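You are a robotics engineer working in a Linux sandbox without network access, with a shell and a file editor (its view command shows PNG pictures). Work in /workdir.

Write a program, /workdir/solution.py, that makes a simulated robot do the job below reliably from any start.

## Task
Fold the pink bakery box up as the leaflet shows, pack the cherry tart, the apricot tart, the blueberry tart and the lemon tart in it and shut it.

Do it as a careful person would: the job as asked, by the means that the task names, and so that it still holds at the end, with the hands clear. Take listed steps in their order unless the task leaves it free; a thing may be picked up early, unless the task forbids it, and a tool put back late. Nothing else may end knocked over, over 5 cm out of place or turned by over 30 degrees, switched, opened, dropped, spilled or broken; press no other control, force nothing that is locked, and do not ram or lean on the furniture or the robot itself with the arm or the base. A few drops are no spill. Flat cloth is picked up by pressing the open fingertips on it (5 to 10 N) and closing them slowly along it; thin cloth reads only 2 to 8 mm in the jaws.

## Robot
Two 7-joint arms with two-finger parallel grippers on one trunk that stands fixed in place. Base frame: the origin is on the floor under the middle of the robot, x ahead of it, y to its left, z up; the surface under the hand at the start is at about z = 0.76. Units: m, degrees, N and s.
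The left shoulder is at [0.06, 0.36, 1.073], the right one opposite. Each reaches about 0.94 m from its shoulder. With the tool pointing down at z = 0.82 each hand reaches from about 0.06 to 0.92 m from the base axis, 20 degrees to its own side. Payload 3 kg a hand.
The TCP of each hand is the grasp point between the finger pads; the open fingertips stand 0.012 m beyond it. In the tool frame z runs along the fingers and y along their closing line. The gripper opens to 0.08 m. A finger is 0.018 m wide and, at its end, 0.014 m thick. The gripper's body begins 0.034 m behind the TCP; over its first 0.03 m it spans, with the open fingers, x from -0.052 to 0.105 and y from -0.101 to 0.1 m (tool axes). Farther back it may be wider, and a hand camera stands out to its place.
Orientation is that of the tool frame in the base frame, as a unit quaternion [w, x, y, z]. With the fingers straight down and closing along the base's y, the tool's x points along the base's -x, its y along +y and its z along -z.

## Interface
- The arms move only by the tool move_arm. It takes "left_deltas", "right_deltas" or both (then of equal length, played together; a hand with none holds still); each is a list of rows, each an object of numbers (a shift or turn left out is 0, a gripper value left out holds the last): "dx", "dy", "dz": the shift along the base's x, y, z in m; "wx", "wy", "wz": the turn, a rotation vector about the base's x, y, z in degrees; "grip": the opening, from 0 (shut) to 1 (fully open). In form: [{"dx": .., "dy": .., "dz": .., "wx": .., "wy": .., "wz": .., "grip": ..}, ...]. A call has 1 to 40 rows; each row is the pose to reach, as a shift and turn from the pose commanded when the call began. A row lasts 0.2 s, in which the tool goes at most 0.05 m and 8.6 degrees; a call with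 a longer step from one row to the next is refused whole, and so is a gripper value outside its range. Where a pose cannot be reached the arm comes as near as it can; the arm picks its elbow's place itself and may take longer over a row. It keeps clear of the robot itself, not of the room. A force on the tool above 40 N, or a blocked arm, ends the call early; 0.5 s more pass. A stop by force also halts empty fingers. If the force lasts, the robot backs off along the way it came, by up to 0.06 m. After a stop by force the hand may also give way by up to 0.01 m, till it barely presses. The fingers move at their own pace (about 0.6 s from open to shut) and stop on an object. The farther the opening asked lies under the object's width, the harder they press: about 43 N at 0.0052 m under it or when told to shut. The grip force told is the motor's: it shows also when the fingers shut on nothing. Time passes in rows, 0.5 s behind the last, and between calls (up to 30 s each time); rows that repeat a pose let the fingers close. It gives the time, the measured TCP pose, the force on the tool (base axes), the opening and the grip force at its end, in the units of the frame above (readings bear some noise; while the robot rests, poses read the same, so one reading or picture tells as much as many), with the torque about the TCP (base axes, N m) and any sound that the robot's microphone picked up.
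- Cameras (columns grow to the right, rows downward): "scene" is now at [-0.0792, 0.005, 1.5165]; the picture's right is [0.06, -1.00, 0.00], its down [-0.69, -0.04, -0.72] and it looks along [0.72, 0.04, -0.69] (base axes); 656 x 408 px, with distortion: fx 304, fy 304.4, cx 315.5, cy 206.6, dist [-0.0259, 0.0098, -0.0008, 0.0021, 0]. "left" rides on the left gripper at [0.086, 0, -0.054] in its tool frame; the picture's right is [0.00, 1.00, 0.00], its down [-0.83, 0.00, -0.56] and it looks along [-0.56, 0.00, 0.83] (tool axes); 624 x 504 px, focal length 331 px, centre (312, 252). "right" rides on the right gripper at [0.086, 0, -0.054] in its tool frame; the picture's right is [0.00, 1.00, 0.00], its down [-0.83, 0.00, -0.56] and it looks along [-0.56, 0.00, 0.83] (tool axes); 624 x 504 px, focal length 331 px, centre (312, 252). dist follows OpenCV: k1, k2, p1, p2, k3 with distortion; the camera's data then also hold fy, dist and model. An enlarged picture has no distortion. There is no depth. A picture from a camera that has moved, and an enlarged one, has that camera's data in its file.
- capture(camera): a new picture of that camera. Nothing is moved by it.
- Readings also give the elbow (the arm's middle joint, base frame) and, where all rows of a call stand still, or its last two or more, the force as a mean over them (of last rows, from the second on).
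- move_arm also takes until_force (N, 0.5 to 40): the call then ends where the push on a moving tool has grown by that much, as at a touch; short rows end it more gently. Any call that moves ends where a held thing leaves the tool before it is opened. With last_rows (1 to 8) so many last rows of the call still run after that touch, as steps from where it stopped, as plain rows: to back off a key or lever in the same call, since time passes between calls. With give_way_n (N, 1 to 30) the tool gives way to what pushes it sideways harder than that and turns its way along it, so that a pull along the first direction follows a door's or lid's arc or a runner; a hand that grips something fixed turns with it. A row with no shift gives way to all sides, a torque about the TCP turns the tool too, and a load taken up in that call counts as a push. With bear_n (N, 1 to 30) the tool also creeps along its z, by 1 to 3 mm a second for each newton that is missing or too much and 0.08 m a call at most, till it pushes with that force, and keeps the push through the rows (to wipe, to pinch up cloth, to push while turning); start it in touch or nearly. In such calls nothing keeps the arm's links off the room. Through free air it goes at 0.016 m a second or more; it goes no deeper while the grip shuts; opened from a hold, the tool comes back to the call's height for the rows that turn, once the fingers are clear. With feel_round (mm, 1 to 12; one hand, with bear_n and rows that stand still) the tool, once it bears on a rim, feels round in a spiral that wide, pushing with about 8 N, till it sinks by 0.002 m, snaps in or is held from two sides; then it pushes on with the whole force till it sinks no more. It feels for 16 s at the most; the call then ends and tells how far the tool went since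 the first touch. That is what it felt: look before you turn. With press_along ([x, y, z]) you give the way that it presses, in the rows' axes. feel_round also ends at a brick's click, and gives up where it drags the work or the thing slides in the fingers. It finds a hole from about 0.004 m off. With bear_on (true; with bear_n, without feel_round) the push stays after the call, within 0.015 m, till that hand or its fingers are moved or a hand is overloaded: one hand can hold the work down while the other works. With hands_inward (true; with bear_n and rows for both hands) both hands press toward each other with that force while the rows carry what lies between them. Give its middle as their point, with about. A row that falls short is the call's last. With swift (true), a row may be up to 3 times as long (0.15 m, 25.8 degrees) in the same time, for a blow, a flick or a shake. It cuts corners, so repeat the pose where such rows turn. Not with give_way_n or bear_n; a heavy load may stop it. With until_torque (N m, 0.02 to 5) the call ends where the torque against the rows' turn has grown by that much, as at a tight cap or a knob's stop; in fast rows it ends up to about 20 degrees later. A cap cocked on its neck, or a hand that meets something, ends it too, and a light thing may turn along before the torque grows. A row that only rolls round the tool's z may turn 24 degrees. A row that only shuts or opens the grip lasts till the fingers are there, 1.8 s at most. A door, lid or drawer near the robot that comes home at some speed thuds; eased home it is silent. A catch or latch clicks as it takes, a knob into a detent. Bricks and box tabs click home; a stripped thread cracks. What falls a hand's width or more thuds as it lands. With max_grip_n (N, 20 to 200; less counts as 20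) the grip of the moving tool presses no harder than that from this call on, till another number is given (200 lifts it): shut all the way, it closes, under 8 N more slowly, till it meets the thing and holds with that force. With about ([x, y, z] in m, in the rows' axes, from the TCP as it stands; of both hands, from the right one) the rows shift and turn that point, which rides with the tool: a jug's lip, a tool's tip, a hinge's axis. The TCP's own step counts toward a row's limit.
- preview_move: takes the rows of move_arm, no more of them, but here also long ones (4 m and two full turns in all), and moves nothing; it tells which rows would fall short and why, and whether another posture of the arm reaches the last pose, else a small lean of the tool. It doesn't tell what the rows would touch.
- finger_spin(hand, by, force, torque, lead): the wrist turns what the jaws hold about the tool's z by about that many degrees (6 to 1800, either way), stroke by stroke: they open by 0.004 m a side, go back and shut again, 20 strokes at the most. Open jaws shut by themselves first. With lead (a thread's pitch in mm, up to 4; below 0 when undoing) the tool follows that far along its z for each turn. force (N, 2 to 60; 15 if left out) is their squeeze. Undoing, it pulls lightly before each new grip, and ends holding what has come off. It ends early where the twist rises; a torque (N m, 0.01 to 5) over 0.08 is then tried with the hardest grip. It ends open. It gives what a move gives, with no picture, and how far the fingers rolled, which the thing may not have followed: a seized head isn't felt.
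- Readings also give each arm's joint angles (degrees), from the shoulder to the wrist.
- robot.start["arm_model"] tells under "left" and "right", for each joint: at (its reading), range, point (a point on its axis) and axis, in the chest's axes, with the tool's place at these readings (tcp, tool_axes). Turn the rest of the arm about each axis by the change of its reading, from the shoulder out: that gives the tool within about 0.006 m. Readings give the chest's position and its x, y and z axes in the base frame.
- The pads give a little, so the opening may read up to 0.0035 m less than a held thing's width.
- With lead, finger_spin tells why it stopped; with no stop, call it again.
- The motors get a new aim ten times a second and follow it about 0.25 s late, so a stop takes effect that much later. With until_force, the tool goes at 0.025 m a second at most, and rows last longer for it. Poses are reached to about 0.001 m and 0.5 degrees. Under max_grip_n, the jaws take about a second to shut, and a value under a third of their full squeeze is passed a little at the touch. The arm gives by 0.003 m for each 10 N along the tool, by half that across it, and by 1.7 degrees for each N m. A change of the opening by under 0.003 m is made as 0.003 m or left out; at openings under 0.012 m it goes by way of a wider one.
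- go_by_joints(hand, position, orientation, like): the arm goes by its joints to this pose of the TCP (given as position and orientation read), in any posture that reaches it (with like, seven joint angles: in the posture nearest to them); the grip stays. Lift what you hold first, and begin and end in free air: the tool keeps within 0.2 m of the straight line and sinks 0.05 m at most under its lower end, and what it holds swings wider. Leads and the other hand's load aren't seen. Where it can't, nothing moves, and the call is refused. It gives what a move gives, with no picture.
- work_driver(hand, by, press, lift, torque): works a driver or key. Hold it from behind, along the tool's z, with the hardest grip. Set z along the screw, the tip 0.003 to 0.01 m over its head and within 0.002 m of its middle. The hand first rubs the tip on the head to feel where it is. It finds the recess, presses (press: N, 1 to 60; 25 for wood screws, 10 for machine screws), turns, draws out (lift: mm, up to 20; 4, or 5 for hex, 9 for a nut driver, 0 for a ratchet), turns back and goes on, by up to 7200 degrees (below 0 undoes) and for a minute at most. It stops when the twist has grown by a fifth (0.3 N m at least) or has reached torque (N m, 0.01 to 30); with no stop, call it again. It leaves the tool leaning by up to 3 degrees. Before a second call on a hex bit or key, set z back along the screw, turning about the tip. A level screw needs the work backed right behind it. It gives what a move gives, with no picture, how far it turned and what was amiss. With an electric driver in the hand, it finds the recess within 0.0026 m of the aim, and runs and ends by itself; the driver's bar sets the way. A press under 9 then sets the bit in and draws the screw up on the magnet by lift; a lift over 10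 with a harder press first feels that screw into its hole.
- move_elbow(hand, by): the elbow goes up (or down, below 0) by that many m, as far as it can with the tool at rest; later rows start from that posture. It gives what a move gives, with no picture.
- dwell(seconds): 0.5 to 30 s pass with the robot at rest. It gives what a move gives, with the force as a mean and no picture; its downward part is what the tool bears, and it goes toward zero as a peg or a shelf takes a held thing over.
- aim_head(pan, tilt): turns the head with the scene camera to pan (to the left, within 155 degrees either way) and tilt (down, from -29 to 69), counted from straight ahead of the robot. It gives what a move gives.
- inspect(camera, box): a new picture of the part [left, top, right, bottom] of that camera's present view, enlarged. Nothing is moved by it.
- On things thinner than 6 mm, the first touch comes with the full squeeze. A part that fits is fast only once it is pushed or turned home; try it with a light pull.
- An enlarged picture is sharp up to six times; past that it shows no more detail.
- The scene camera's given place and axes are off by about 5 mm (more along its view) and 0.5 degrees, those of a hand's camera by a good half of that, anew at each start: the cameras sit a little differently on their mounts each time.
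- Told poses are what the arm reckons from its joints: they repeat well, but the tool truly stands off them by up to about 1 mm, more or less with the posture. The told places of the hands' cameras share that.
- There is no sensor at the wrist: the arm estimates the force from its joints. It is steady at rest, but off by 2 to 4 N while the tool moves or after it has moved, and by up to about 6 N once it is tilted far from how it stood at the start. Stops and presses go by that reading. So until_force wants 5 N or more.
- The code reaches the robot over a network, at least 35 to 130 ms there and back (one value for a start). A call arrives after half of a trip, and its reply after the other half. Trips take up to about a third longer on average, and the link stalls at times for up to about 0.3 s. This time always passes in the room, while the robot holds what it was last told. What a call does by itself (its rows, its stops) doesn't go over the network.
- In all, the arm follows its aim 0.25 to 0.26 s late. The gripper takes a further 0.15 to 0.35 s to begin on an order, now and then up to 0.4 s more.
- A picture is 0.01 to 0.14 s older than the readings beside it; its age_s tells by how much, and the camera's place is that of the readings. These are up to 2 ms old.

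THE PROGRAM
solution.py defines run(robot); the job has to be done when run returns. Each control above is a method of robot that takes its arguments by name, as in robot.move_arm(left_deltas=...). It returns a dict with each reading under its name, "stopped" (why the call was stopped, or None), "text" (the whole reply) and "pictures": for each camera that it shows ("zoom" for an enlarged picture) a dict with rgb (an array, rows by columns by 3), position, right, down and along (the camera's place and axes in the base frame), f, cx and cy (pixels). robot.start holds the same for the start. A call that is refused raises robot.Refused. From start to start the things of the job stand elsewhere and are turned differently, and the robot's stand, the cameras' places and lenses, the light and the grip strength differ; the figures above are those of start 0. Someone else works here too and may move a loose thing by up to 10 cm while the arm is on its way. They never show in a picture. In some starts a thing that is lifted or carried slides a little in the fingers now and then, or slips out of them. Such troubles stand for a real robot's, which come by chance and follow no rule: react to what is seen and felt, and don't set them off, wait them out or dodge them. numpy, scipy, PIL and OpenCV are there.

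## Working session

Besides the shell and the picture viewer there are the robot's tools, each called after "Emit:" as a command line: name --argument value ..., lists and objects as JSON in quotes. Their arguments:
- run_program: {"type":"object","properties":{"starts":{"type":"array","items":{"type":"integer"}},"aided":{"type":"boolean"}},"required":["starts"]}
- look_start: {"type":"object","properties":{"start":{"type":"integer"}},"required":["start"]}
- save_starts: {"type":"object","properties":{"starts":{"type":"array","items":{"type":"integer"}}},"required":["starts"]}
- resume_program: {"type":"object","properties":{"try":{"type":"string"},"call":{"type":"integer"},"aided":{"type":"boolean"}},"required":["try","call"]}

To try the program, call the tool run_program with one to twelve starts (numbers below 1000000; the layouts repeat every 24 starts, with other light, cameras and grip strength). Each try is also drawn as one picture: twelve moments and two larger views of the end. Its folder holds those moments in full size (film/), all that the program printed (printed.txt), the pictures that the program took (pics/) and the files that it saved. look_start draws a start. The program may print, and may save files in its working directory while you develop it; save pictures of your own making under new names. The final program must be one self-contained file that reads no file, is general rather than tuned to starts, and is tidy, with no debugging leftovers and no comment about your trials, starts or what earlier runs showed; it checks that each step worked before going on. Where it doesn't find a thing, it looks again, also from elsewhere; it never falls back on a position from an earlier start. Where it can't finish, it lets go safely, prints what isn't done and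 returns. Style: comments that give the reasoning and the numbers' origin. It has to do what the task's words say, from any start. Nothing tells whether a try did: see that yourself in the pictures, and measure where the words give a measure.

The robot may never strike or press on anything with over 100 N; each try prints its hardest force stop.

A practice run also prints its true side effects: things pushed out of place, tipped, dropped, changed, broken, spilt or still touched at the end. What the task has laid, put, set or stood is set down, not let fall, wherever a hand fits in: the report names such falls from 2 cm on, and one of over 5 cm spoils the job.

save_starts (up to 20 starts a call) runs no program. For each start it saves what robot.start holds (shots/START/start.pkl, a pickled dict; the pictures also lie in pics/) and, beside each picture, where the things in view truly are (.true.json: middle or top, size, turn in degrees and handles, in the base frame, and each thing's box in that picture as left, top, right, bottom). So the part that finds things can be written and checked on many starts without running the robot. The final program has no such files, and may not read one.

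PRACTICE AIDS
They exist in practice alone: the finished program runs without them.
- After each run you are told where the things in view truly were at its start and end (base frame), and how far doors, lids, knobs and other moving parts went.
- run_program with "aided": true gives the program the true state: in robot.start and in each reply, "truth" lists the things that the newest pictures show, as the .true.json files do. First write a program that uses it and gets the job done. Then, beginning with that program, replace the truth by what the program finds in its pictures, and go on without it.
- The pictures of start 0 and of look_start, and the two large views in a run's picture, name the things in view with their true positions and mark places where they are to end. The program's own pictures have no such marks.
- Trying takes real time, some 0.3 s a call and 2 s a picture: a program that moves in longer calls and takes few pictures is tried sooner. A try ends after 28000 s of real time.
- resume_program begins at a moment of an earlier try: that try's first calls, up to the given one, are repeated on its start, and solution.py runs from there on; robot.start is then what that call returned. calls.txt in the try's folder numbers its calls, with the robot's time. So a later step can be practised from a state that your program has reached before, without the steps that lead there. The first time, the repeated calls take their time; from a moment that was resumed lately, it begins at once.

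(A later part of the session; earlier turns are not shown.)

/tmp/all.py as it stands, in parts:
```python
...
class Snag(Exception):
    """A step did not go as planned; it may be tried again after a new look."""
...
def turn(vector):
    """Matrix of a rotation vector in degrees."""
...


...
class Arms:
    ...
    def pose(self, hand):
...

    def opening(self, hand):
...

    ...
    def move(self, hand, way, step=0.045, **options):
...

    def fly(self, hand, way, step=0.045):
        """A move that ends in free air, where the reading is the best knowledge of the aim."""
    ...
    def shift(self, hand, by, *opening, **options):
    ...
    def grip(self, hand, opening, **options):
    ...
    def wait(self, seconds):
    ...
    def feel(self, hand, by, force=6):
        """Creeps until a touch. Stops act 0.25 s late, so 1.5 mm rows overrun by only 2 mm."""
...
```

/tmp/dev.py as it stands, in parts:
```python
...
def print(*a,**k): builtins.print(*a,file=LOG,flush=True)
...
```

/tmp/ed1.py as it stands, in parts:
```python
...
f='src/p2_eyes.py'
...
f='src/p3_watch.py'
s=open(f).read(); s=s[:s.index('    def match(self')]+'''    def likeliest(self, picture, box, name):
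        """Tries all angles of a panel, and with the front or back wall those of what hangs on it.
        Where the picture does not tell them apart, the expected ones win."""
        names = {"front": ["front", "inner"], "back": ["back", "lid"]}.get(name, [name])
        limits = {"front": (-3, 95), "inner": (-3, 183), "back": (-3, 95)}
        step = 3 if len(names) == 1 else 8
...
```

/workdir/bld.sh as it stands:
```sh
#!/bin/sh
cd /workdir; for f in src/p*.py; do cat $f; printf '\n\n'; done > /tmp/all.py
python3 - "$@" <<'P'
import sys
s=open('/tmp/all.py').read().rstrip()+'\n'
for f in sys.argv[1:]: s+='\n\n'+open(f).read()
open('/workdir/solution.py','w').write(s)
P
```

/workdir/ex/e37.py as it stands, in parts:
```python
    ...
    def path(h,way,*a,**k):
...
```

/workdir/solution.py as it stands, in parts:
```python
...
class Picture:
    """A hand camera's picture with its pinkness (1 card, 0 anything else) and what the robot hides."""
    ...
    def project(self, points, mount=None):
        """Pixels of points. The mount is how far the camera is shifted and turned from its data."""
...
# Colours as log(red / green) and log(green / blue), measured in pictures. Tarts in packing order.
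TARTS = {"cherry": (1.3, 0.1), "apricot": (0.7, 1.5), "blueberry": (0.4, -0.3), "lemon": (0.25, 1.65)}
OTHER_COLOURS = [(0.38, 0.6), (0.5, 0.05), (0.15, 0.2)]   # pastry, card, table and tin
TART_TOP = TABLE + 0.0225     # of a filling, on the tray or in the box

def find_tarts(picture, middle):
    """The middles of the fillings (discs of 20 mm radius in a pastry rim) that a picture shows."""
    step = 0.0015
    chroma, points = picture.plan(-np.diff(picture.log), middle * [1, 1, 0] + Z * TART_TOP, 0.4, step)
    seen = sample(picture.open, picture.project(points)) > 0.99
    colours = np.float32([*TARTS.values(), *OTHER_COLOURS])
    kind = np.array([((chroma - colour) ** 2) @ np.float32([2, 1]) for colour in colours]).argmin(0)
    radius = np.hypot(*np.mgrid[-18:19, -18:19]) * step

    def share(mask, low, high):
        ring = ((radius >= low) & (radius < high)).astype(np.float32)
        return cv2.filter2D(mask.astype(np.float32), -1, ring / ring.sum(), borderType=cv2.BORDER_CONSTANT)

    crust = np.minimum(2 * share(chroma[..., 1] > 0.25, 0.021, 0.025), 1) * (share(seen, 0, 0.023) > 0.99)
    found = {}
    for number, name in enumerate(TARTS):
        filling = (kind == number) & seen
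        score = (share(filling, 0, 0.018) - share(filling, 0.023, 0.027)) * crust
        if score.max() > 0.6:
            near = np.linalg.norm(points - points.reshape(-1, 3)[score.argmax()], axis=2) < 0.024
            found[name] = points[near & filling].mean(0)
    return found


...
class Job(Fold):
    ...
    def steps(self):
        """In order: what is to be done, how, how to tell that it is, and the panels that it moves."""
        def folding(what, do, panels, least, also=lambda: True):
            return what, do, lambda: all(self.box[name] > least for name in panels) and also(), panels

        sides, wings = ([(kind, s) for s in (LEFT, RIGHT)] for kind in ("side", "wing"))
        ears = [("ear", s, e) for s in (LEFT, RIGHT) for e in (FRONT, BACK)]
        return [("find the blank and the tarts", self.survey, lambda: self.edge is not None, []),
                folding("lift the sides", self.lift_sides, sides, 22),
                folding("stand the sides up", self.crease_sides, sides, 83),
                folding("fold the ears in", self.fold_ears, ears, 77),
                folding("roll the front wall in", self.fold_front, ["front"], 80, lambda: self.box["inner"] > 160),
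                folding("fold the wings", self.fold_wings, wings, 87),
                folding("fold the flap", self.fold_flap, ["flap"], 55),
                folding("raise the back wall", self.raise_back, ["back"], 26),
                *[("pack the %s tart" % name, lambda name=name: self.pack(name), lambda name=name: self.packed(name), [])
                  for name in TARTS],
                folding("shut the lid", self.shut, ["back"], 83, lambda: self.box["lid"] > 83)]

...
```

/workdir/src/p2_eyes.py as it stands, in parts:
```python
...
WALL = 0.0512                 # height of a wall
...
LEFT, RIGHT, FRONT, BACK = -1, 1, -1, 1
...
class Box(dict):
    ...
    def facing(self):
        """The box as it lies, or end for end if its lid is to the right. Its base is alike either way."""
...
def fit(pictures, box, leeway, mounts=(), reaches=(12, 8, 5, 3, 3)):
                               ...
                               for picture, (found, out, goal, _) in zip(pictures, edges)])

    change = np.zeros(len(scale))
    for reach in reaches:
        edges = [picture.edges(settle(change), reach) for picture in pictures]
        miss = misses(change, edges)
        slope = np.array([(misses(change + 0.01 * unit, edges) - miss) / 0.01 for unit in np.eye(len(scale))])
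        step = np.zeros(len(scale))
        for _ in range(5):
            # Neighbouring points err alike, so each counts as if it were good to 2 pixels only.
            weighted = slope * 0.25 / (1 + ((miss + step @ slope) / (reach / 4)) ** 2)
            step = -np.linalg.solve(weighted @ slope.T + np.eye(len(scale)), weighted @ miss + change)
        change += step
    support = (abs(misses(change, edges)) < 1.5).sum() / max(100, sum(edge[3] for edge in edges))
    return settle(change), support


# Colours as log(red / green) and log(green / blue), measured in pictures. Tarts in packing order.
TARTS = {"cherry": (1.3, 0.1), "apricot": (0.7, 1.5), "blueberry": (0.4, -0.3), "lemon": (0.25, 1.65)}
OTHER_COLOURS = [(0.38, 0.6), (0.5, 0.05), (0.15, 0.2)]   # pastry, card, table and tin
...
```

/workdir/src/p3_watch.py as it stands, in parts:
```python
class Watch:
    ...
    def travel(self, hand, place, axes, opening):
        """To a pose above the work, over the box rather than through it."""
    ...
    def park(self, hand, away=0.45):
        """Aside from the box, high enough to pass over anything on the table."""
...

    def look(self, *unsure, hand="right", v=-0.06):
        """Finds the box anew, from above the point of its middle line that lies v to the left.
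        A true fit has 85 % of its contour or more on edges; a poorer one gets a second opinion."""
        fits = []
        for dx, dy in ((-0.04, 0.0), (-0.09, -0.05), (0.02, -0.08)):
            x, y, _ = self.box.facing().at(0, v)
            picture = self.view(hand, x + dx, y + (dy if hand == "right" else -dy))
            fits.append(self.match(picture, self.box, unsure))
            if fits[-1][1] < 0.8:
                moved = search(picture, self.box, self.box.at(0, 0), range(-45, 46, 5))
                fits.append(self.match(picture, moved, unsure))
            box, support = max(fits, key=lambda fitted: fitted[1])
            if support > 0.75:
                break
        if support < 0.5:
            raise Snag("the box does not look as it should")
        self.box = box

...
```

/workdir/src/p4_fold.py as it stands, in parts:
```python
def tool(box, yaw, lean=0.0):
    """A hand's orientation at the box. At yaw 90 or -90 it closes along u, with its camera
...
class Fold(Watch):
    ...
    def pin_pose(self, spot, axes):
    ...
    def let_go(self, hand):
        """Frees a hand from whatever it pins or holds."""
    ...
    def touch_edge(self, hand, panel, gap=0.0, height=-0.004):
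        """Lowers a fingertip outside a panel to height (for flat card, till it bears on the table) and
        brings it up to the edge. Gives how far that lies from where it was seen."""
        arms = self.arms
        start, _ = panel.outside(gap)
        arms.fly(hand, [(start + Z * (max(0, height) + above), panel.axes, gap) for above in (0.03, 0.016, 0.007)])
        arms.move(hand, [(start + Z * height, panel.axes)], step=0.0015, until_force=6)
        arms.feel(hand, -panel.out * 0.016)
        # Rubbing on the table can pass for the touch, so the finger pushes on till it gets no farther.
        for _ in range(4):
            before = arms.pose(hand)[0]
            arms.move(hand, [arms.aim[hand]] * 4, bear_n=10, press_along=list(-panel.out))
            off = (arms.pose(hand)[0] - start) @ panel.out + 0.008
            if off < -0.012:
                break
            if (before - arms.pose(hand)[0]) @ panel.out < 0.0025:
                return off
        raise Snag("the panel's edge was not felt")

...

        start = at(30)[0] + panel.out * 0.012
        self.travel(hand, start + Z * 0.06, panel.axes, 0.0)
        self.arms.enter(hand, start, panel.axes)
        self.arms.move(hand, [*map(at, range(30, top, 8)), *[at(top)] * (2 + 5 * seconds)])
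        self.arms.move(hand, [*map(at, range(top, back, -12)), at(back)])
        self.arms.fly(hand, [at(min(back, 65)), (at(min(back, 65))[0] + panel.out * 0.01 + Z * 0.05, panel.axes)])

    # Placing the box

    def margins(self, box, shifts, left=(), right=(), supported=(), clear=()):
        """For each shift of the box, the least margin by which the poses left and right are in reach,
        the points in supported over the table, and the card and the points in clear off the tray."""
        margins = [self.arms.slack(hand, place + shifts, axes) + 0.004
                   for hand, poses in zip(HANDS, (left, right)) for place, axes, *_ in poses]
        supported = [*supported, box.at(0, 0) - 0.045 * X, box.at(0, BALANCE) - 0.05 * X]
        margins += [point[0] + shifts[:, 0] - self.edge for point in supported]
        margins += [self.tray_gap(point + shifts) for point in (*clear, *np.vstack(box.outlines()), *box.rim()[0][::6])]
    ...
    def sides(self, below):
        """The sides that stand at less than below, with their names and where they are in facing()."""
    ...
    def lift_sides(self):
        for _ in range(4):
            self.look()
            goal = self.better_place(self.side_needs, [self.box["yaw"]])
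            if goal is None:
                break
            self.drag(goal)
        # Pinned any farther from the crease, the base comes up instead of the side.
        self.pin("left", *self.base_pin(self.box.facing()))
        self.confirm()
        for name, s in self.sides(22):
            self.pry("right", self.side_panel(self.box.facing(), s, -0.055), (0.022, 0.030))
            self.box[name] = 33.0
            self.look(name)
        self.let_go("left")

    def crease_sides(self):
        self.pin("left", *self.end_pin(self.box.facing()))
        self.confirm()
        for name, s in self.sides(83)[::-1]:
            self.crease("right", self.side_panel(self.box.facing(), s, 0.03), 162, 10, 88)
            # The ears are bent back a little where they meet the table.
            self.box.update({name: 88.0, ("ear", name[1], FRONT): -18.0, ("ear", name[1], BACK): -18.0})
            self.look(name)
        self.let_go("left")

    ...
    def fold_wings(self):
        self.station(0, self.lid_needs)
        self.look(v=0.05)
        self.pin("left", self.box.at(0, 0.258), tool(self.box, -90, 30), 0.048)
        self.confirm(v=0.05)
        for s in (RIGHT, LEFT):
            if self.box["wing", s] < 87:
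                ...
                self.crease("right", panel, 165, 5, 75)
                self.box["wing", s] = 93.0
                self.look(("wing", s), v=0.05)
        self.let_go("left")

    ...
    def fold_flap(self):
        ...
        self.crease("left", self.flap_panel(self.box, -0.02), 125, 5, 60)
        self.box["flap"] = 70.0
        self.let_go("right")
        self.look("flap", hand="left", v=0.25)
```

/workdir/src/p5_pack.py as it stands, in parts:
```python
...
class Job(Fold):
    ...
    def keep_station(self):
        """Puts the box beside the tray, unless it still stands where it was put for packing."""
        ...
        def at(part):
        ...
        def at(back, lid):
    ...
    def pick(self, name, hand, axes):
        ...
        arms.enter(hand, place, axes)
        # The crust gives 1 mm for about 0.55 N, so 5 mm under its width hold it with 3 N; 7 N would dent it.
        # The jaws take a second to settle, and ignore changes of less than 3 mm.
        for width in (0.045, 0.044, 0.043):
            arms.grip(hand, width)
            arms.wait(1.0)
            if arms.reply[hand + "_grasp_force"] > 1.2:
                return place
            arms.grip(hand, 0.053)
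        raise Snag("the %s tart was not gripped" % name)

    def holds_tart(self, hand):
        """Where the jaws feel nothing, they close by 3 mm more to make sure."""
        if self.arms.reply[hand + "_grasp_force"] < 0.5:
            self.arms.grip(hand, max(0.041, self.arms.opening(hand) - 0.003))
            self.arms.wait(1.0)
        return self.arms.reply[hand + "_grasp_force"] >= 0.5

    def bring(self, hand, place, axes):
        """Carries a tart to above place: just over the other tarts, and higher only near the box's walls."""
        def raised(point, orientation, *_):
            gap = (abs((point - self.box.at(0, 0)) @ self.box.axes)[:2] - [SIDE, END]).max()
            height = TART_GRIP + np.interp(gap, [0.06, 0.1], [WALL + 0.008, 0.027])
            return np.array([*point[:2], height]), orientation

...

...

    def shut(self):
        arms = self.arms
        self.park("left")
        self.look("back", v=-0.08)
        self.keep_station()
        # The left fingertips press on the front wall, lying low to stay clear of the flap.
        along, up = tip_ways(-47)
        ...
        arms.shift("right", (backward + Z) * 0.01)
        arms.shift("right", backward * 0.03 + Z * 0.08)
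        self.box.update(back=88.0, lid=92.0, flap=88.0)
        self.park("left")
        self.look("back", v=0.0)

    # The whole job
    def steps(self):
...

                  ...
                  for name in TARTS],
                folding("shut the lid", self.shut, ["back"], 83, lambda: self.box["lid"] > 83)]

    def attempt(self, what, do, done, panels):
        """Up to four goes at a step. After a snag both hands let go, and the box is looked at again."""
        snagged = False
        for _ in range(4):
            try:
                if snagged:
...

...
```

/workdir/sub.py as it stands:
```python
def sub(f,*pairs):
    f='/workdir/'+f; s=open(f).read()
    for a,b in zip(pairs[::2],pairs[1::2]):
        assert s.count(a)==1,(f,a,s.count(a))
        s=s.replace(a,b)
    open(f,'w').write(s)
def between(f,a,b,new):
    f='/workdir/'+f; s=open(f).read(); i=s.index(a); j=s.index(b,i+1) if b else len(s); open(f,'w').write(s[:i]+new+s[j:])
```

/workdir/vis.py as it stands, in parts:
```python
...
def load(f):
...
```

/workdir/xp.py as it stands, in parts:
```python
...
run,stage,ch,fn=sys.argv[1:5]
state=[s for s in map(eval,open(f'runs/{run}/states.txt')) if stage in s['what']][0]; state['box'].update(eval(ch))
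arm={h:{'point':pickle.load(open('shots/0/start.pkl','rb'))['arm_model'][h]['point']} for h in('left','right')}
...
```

View /tmp/m.png

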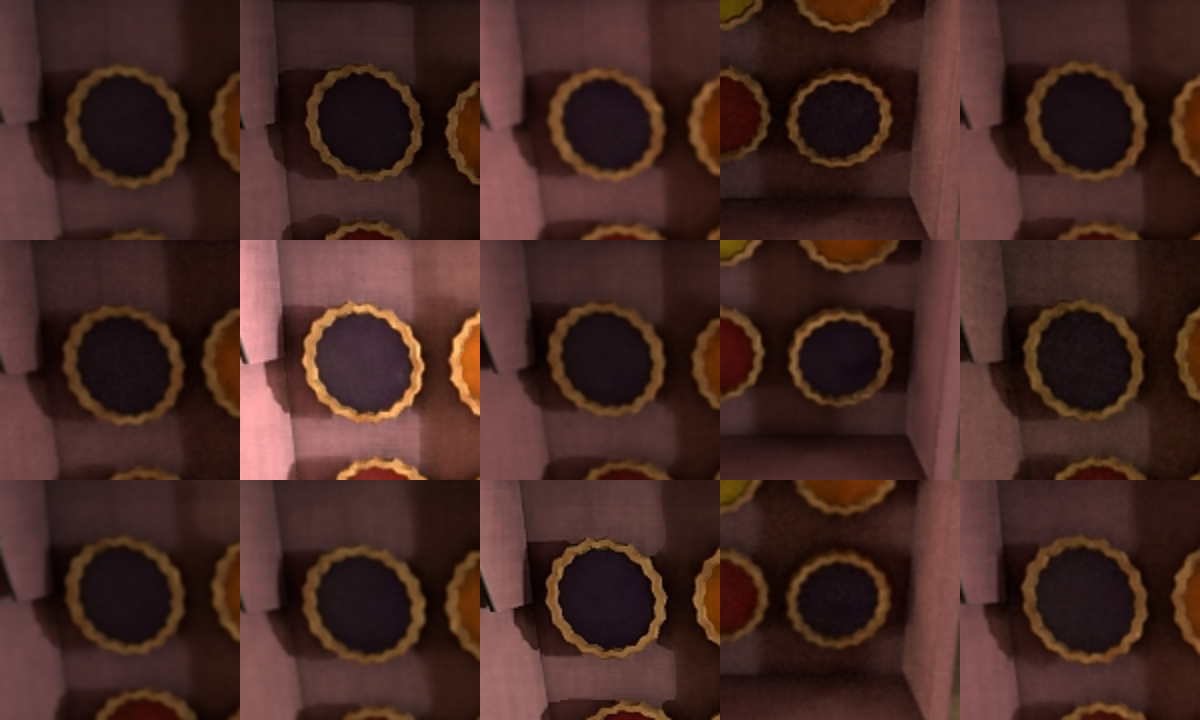

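```bash
cd /workdir; cat > /tmp/t10.py <<'E'
import sys,glob,pickle; sys.path.insert(0,'/workdir')
from solution import *
import solution as S, inspect
from multiprocessing import Pool
src=inspect.getsource(find_tarts).replace("if score.max() > 0.6:","SC[name]=(score.max(),points.reshape(-1,3)[score.argmax()])\n        if score.max() > 0.6:").replace("def find_tarts","def ft")
S.SC={}; exec(src,S.__dict__)
COL=[(0.4,-0.3),(0.38,-0.22),(0.36,-0.17)]
def one(f):
    d=pickle.load(open(f,'rb')); p=Picture(d['shot'],d['mount'],d['parts']); out=[]
    T=d['truth'].get('bt'); vis=False
    if T:
        c=np.array(T['centre'])*[1,1,0]+Z*TART_TOP; x,y=p.project(c)
        vis=40<x<580 and 40<y<300 and T['centre'][2]<.78 and p.place[2]>.88 and np.abs(c-p.place)[:2].max()<.3
    for col in COL:
        S.TARTS['blueberry']=col; S.ft(p,p.place); s,q=S.SC['blueberry']
        ok=T and np.linalg.norm((q-T['centre'])[:2])<.015
        out.append((float(s) if ok else 0., 0. if ok else float(s)))
    return f,vis,out
fs=[]
for r in sorted(glob.glob('/workdir/runs/06[57]_start*')):
    st={s['what']:s['n'] for s in map(eval,open(r+'/states.txt'))}
    a,b=st.get('pack the cherry tart',1e9),st.get('shut the lid',0)
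    fs+=[f for f in sorted(glob.glob(r+'/v*.pkl')) if a<=int(f[-8:-4])<=b or int(f[-8:-4])<5]
R=Pool(8).map(one,fs)
for k,c in enumerate(COL):
    t=sorted((o[k][0],f[-20:]) for f,v,o in R if v); print(c,len(t),'low',[(round(a,2),b) for a,b in t[:10]],'n<.75',sum(a<.75 for a,_ in t),'false',[(round(a,2),b) for a,b in sorted((o[k][1],f[-20:]) for f,v,o in R)[-3:]])
E
time python3 /tmp/t10.py
```

```text
(0.4, -0.3) 157 low [(0.11, '67_start28/v0400.pkl'), (0.16, '65_start21/v0392.pkl'), (0.17, '67_start35/v0398.pkl'), (0.3, '65_start20/v0360.pkl'), (0.32, '65_start20/v0379.pkl'), (0.4, '67_start35/v0392.pkl'), (0.41, '67_start28/v0424.pkl'), (0.51, '67_start35/v0407.pkl'), (0.52, '67_start28/v0402.pkl'), (0.53, '67_start35/v0342.pkl')] n<.75 19 false [(0.35, '67_start34/v0410.pkl'), (0.37, '67_start32/v0373.pkl'), (0.38, '65_start20/v0419.pkl')]
(0.38, -0.22) 157 low [(0.37, '65_start20/v0360.pkl'), (0.4, '65_start20/v0379.pkl'), (0.46, '67_start35/v0398.pkl'), (0.48, '67_start28/v0400.pkl'), (0.53, '65_start21/v0392.pkl'), (0.62, '67_start35/v0342.pkl'), (0.65, '67_start35/v0392.pkl'), (0.73, '67_start35/v0407.pkl'), (0.78, '67_start35/v0396.pkl'), (0.78, '67_start35/v0394.pkl')] n<.75 8 false [(0.39, '67_start26/v0374.pkl'), (0.4, '065_start7/v0354.pkl'), (0.44, '65_start20/v0419.pkl')]
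(0.36, -0.17) 157 low [(0.41, '65_start20/v0360.pkl'), (0.43, '65_start20/v0379.pkl'), (0.67, '67_start35/v0342.pkl'), (0.68, '67_start28/v0400.pkl'), (0.69, '67_start35/v0398.pkl'), (0.73, '65_start21/v0392.pkl'), (0.78, '67_start35/v0392.pkl'), (0.82, '67_start35/v0396.pkl'), (0.83, '67_start35/v0407.pkl'), (0.86, '67_start35/v0394.pkl')] n<.75 6 false [(0.44, '67_start34/v0410.pkl'), (0.45, '65_start12/v0384.pkl'), (0.47, '65_start20/v0419.pkl')]
real	1m55.201s
user	3m34.383s
sys	0m11.938s
```

```bash
cd /workdir; cat > /tmp/e1.py <<'E'
from sub import *
sub('src/p2_eyes.py','"blueberry": (0.4, -0.3)','"blueberry": (0.36, -0.19)')
sub('src/p3_watch.py','''    def look(self, *unsure, hand="right", v=-0.06):
        """Finds the box anew, from above the point of its middle line that lies v to the left.''','''    def look(self, *unsure, hand="right", u=0.0, v=-0.06):
        """Finds the box anew, from above the point that lies u beyond its middle and v to the left.''',
'self.box.facing().at(0, v)','self.box.facing().at(u, v)')
sub('src/p4_fold.py','''        arms.feel(hand, -panel.out * 0.016)
''','''        overhang = self.edge - (panel.crease + panel.out * panel.length)[0]
        if arms.pose(hand)[0][2] < start[2] - 0.002 and overhang < 0.012:
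            # The finger has gone down beside the table, and would meet that before the card.
            arms.fly(hand, [(start + Z * 0.0008, panel.axes)])
        arms.feel(hand, -panel.out * 0.016)
''',
'''            self.box[name] = 33.0
            self.look(name)
''','''            self.box[name] = 33.0
            # Seen from over the base, the near side would look alike at any angle up to this one.
            self.look(name, u=-0.1)
''',
'''    def crease_sides(self):
''','''    def crease_sides(self):
        if self.sides(22):
            self.lift_sides()
''',
'''            self.box.update({name: 88.0, ("ear", name[1], FRONT): -18.0, ("ear", name[1], BACK): -18.0})
            self.look(name)
''','''            self.box.update({("ear", name[1], e): -18.0 for e in (FRONT, BACK)})
            if not self.came_up(name, 88.0):
                break
''',
'''                self.box["wing", s] = 93.0
                self.look(("wing", s), v=0.05)
''','''                self.came_up(("wing", s), 93.0, v=0.05)
''',
'''        self.box["flap"] = 70.0
        self.let_go("right")
        self.look("flap", hand="left", v=0.25)''','''        self.came_up("flap", 70.0, hand="left", v=0.25)
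        self.let_go("right")''',
'''    # Placing the box
''','''    def came_up(self, name, expected, **where):
        """Looks at a creased panel. If it is no higher than prying leaves it, the finger has passed over it;
        then it counts as flat, and is pried up again."""
        self.box[name] = expected
        self.look(name, **where)
        if self.box[name] < 40:
            self.box[name] = 0.0
        return self.box[name] > 0

    # Placing the box
''')
between('src/p5_pack.py','        # The crust gives','    def bring(','''        # The crust gives 1 mm for about 0.55 N, so 5 mm under its width hold it with 3 N; 7 N would dent it.
        # The jaws ignore changes of less than 3 mm, so they open again before another go.
        for width in (0.045, 0.044):
            if self.squeeze(hand, width) > 1.2:
                return place
            arms.grip(hand, 0.053)
        raise Snag("the %s tart was not gripped" % name)

    def squeeze(self, hand, width):
        """The grip force at this width, once the jaws have stopped hunting round it."""
        openings = [self.arms.grip(hand, width)]
        while len(openings) < 12 and (len(openings) < 3 or np.ptp(openings[-3:]) > 0.0002):
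            self.arms.wait(0.5)
            openings.append(self.arms.opening(hand))
        return self.arms.reply[hand + "_grasp_force"]

    def holds_tart(self, hand):
        """Where the jaws feel nothing, they close by 3 mm more to make sure."""
        narrower = max(0.041, self.arms.opening(hand) - 0.003)
        return self.arms.reply[hand + "_grasp_force"] > 0.5 or self.squeeze(hand, narrower) > 0.5

''')
sub('src/p5_pack.py','''    def shut(self):
        arms = self.arms
        self.park("left")
        self.look("back", v=-0.08)
        self.keep_station()
        # The left''','''    def lid_gape(self):
        """Degrees by which the lid is short of level. Pictures tell this well, but not how the back wall
        and the lid share the half turn."""
        return 180 - self.box["back"] - self.box["lid"]

    def shut(self):
        self.park("left")
        self.look("back", v=-0.08)
        # The flap is 42 mm deep, so below 15 degrees it is inside and the lid only wants pressing home.
        if self.lid_gape() < 15:
            place, axes = self.pin_pose(self.box.at(0, -0.05, WALL), tool(self.box, 0))
            self.travel("right", place + Z * 0.045, axes, 0.0)
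            self.arms.move("right", [(place, axes)], step=0.002, until_force=12)
        else:
            self.keep_station()
            self.swing_lid()
        self.box.update(back=88.0, lid=92.0, flap=88.0)
        self.park("left")
        self.look("back", v=0.0)

    def swing_lid(self):
        arms = self.arms
        # The left''',
'''        arms.shift("right", backward * 0.03 + Z * 0.08)
        self.box.update(back=88.0, lid=92.0, flap=88.0)
        self.park("left")
        self.look("back", v=0.0)
''','''        arms.shift("right", backward * 0.03 + Z * 0.08)
''',
'''["back"], 83, lambda: self.box["lid"] > 83)]''','''["back"], 70, lambda: self.lid_gape() < 4.5)]''',
'''Up to four goes''','''Up to five goes''','''        for _ in range(4):
            try:''','''        for _ in range(5):
            try:''')
E
PYTHONPATH=. python3 /tmp/e1.py; sed -n '/def fold_flap/,$p' src/p4_fold.py
```

```text
    def fold_flap(self):
        """The flap is left at 70 degrees, so that it will press on the front wall and keep the lid shut."""
        if self.box["flap"] < 25:
            self.look(hand="left", v=0.36)
            # Any wider, the fingers would bend the near wing back.
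            self.pin("right", self.box.at(0.02, 0.16), tool(self.box, 90, -6), 0.032)
            self.confirm(hand="left", v=0.36)
            self.pry("left", self.flap_panel(self.box, -0.04), (0.019, 0.026), gap=0.04)
            self.box["flap"] = 33.0
            self.let_go("right")
        self.side_grip("right", RIGHT)
        self.confirm("flap", hand="left", v=0.25)
        self.crease("left", self.flap_panel(self.box, -0.02), 125, 5, 60)
        self.came_up("flap", 70.0, hand="left", v=0.25)
        self.let_go("right")
```

```bash
cd /workdir; cat > /tmp/e1.py <<'E'
from sub import *
sub('src/p4_fold.py','''        self.came_up("flap", 70.0, hand="left", v=0.25)
        self.let_go("right")''','''        self.let_go("right")
        self.came_up("flap", 70.0, hand="left", v=0.25)''')
E
PYTHONPATH=. python3 /tmp/e1.py; ./bld.sh; python3 mock.py 1 19 2>&1| tail -12; cp -r src keep/src_069; python3 dv.py -
```

```text
## 1 [0.744, -0.37, 0.761] 25.0 edge 0.552 tray [0.673 0.189]
   drag [ 0.112 -0.315 25.   ]   carry [ 0.112 -0.315  0.   ]   carry [   0.112   -0.065 -180.   ]
      ch (-0.035, 0.034) 0.014 left 5 -90 ap (0.035, -0.028) 0.015 left 0 -90 bl (-0.035, -0.028) 0.015 left 0 -90 le (0.035, 0.034) 0.015 left 0 -90
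  t 829 cpu 4

## 19 [0.768, -0.326, 0.761] 153.0 edge 0.552 tray [ 0.746 -0.008]
   drag [  0.076  -0.286 153.   ]   carry [  0.025  -0.412 -66.575]   carry [ 0.1   -0.382 10.   ]   carry [ 0.08  -0.437  0.   ]   carry [  0.09   -0.197 180.   ]
      ch (-0.035, 0.034) 0.013 right 0 60 ap (-0.035, -0.028) 0.013 right 0 60 bl (0.035, 0.034) 0.013 left 15 -30 le (0.035, -0.028) 0.014 left 5 -80
  t 872 cpu 5
```

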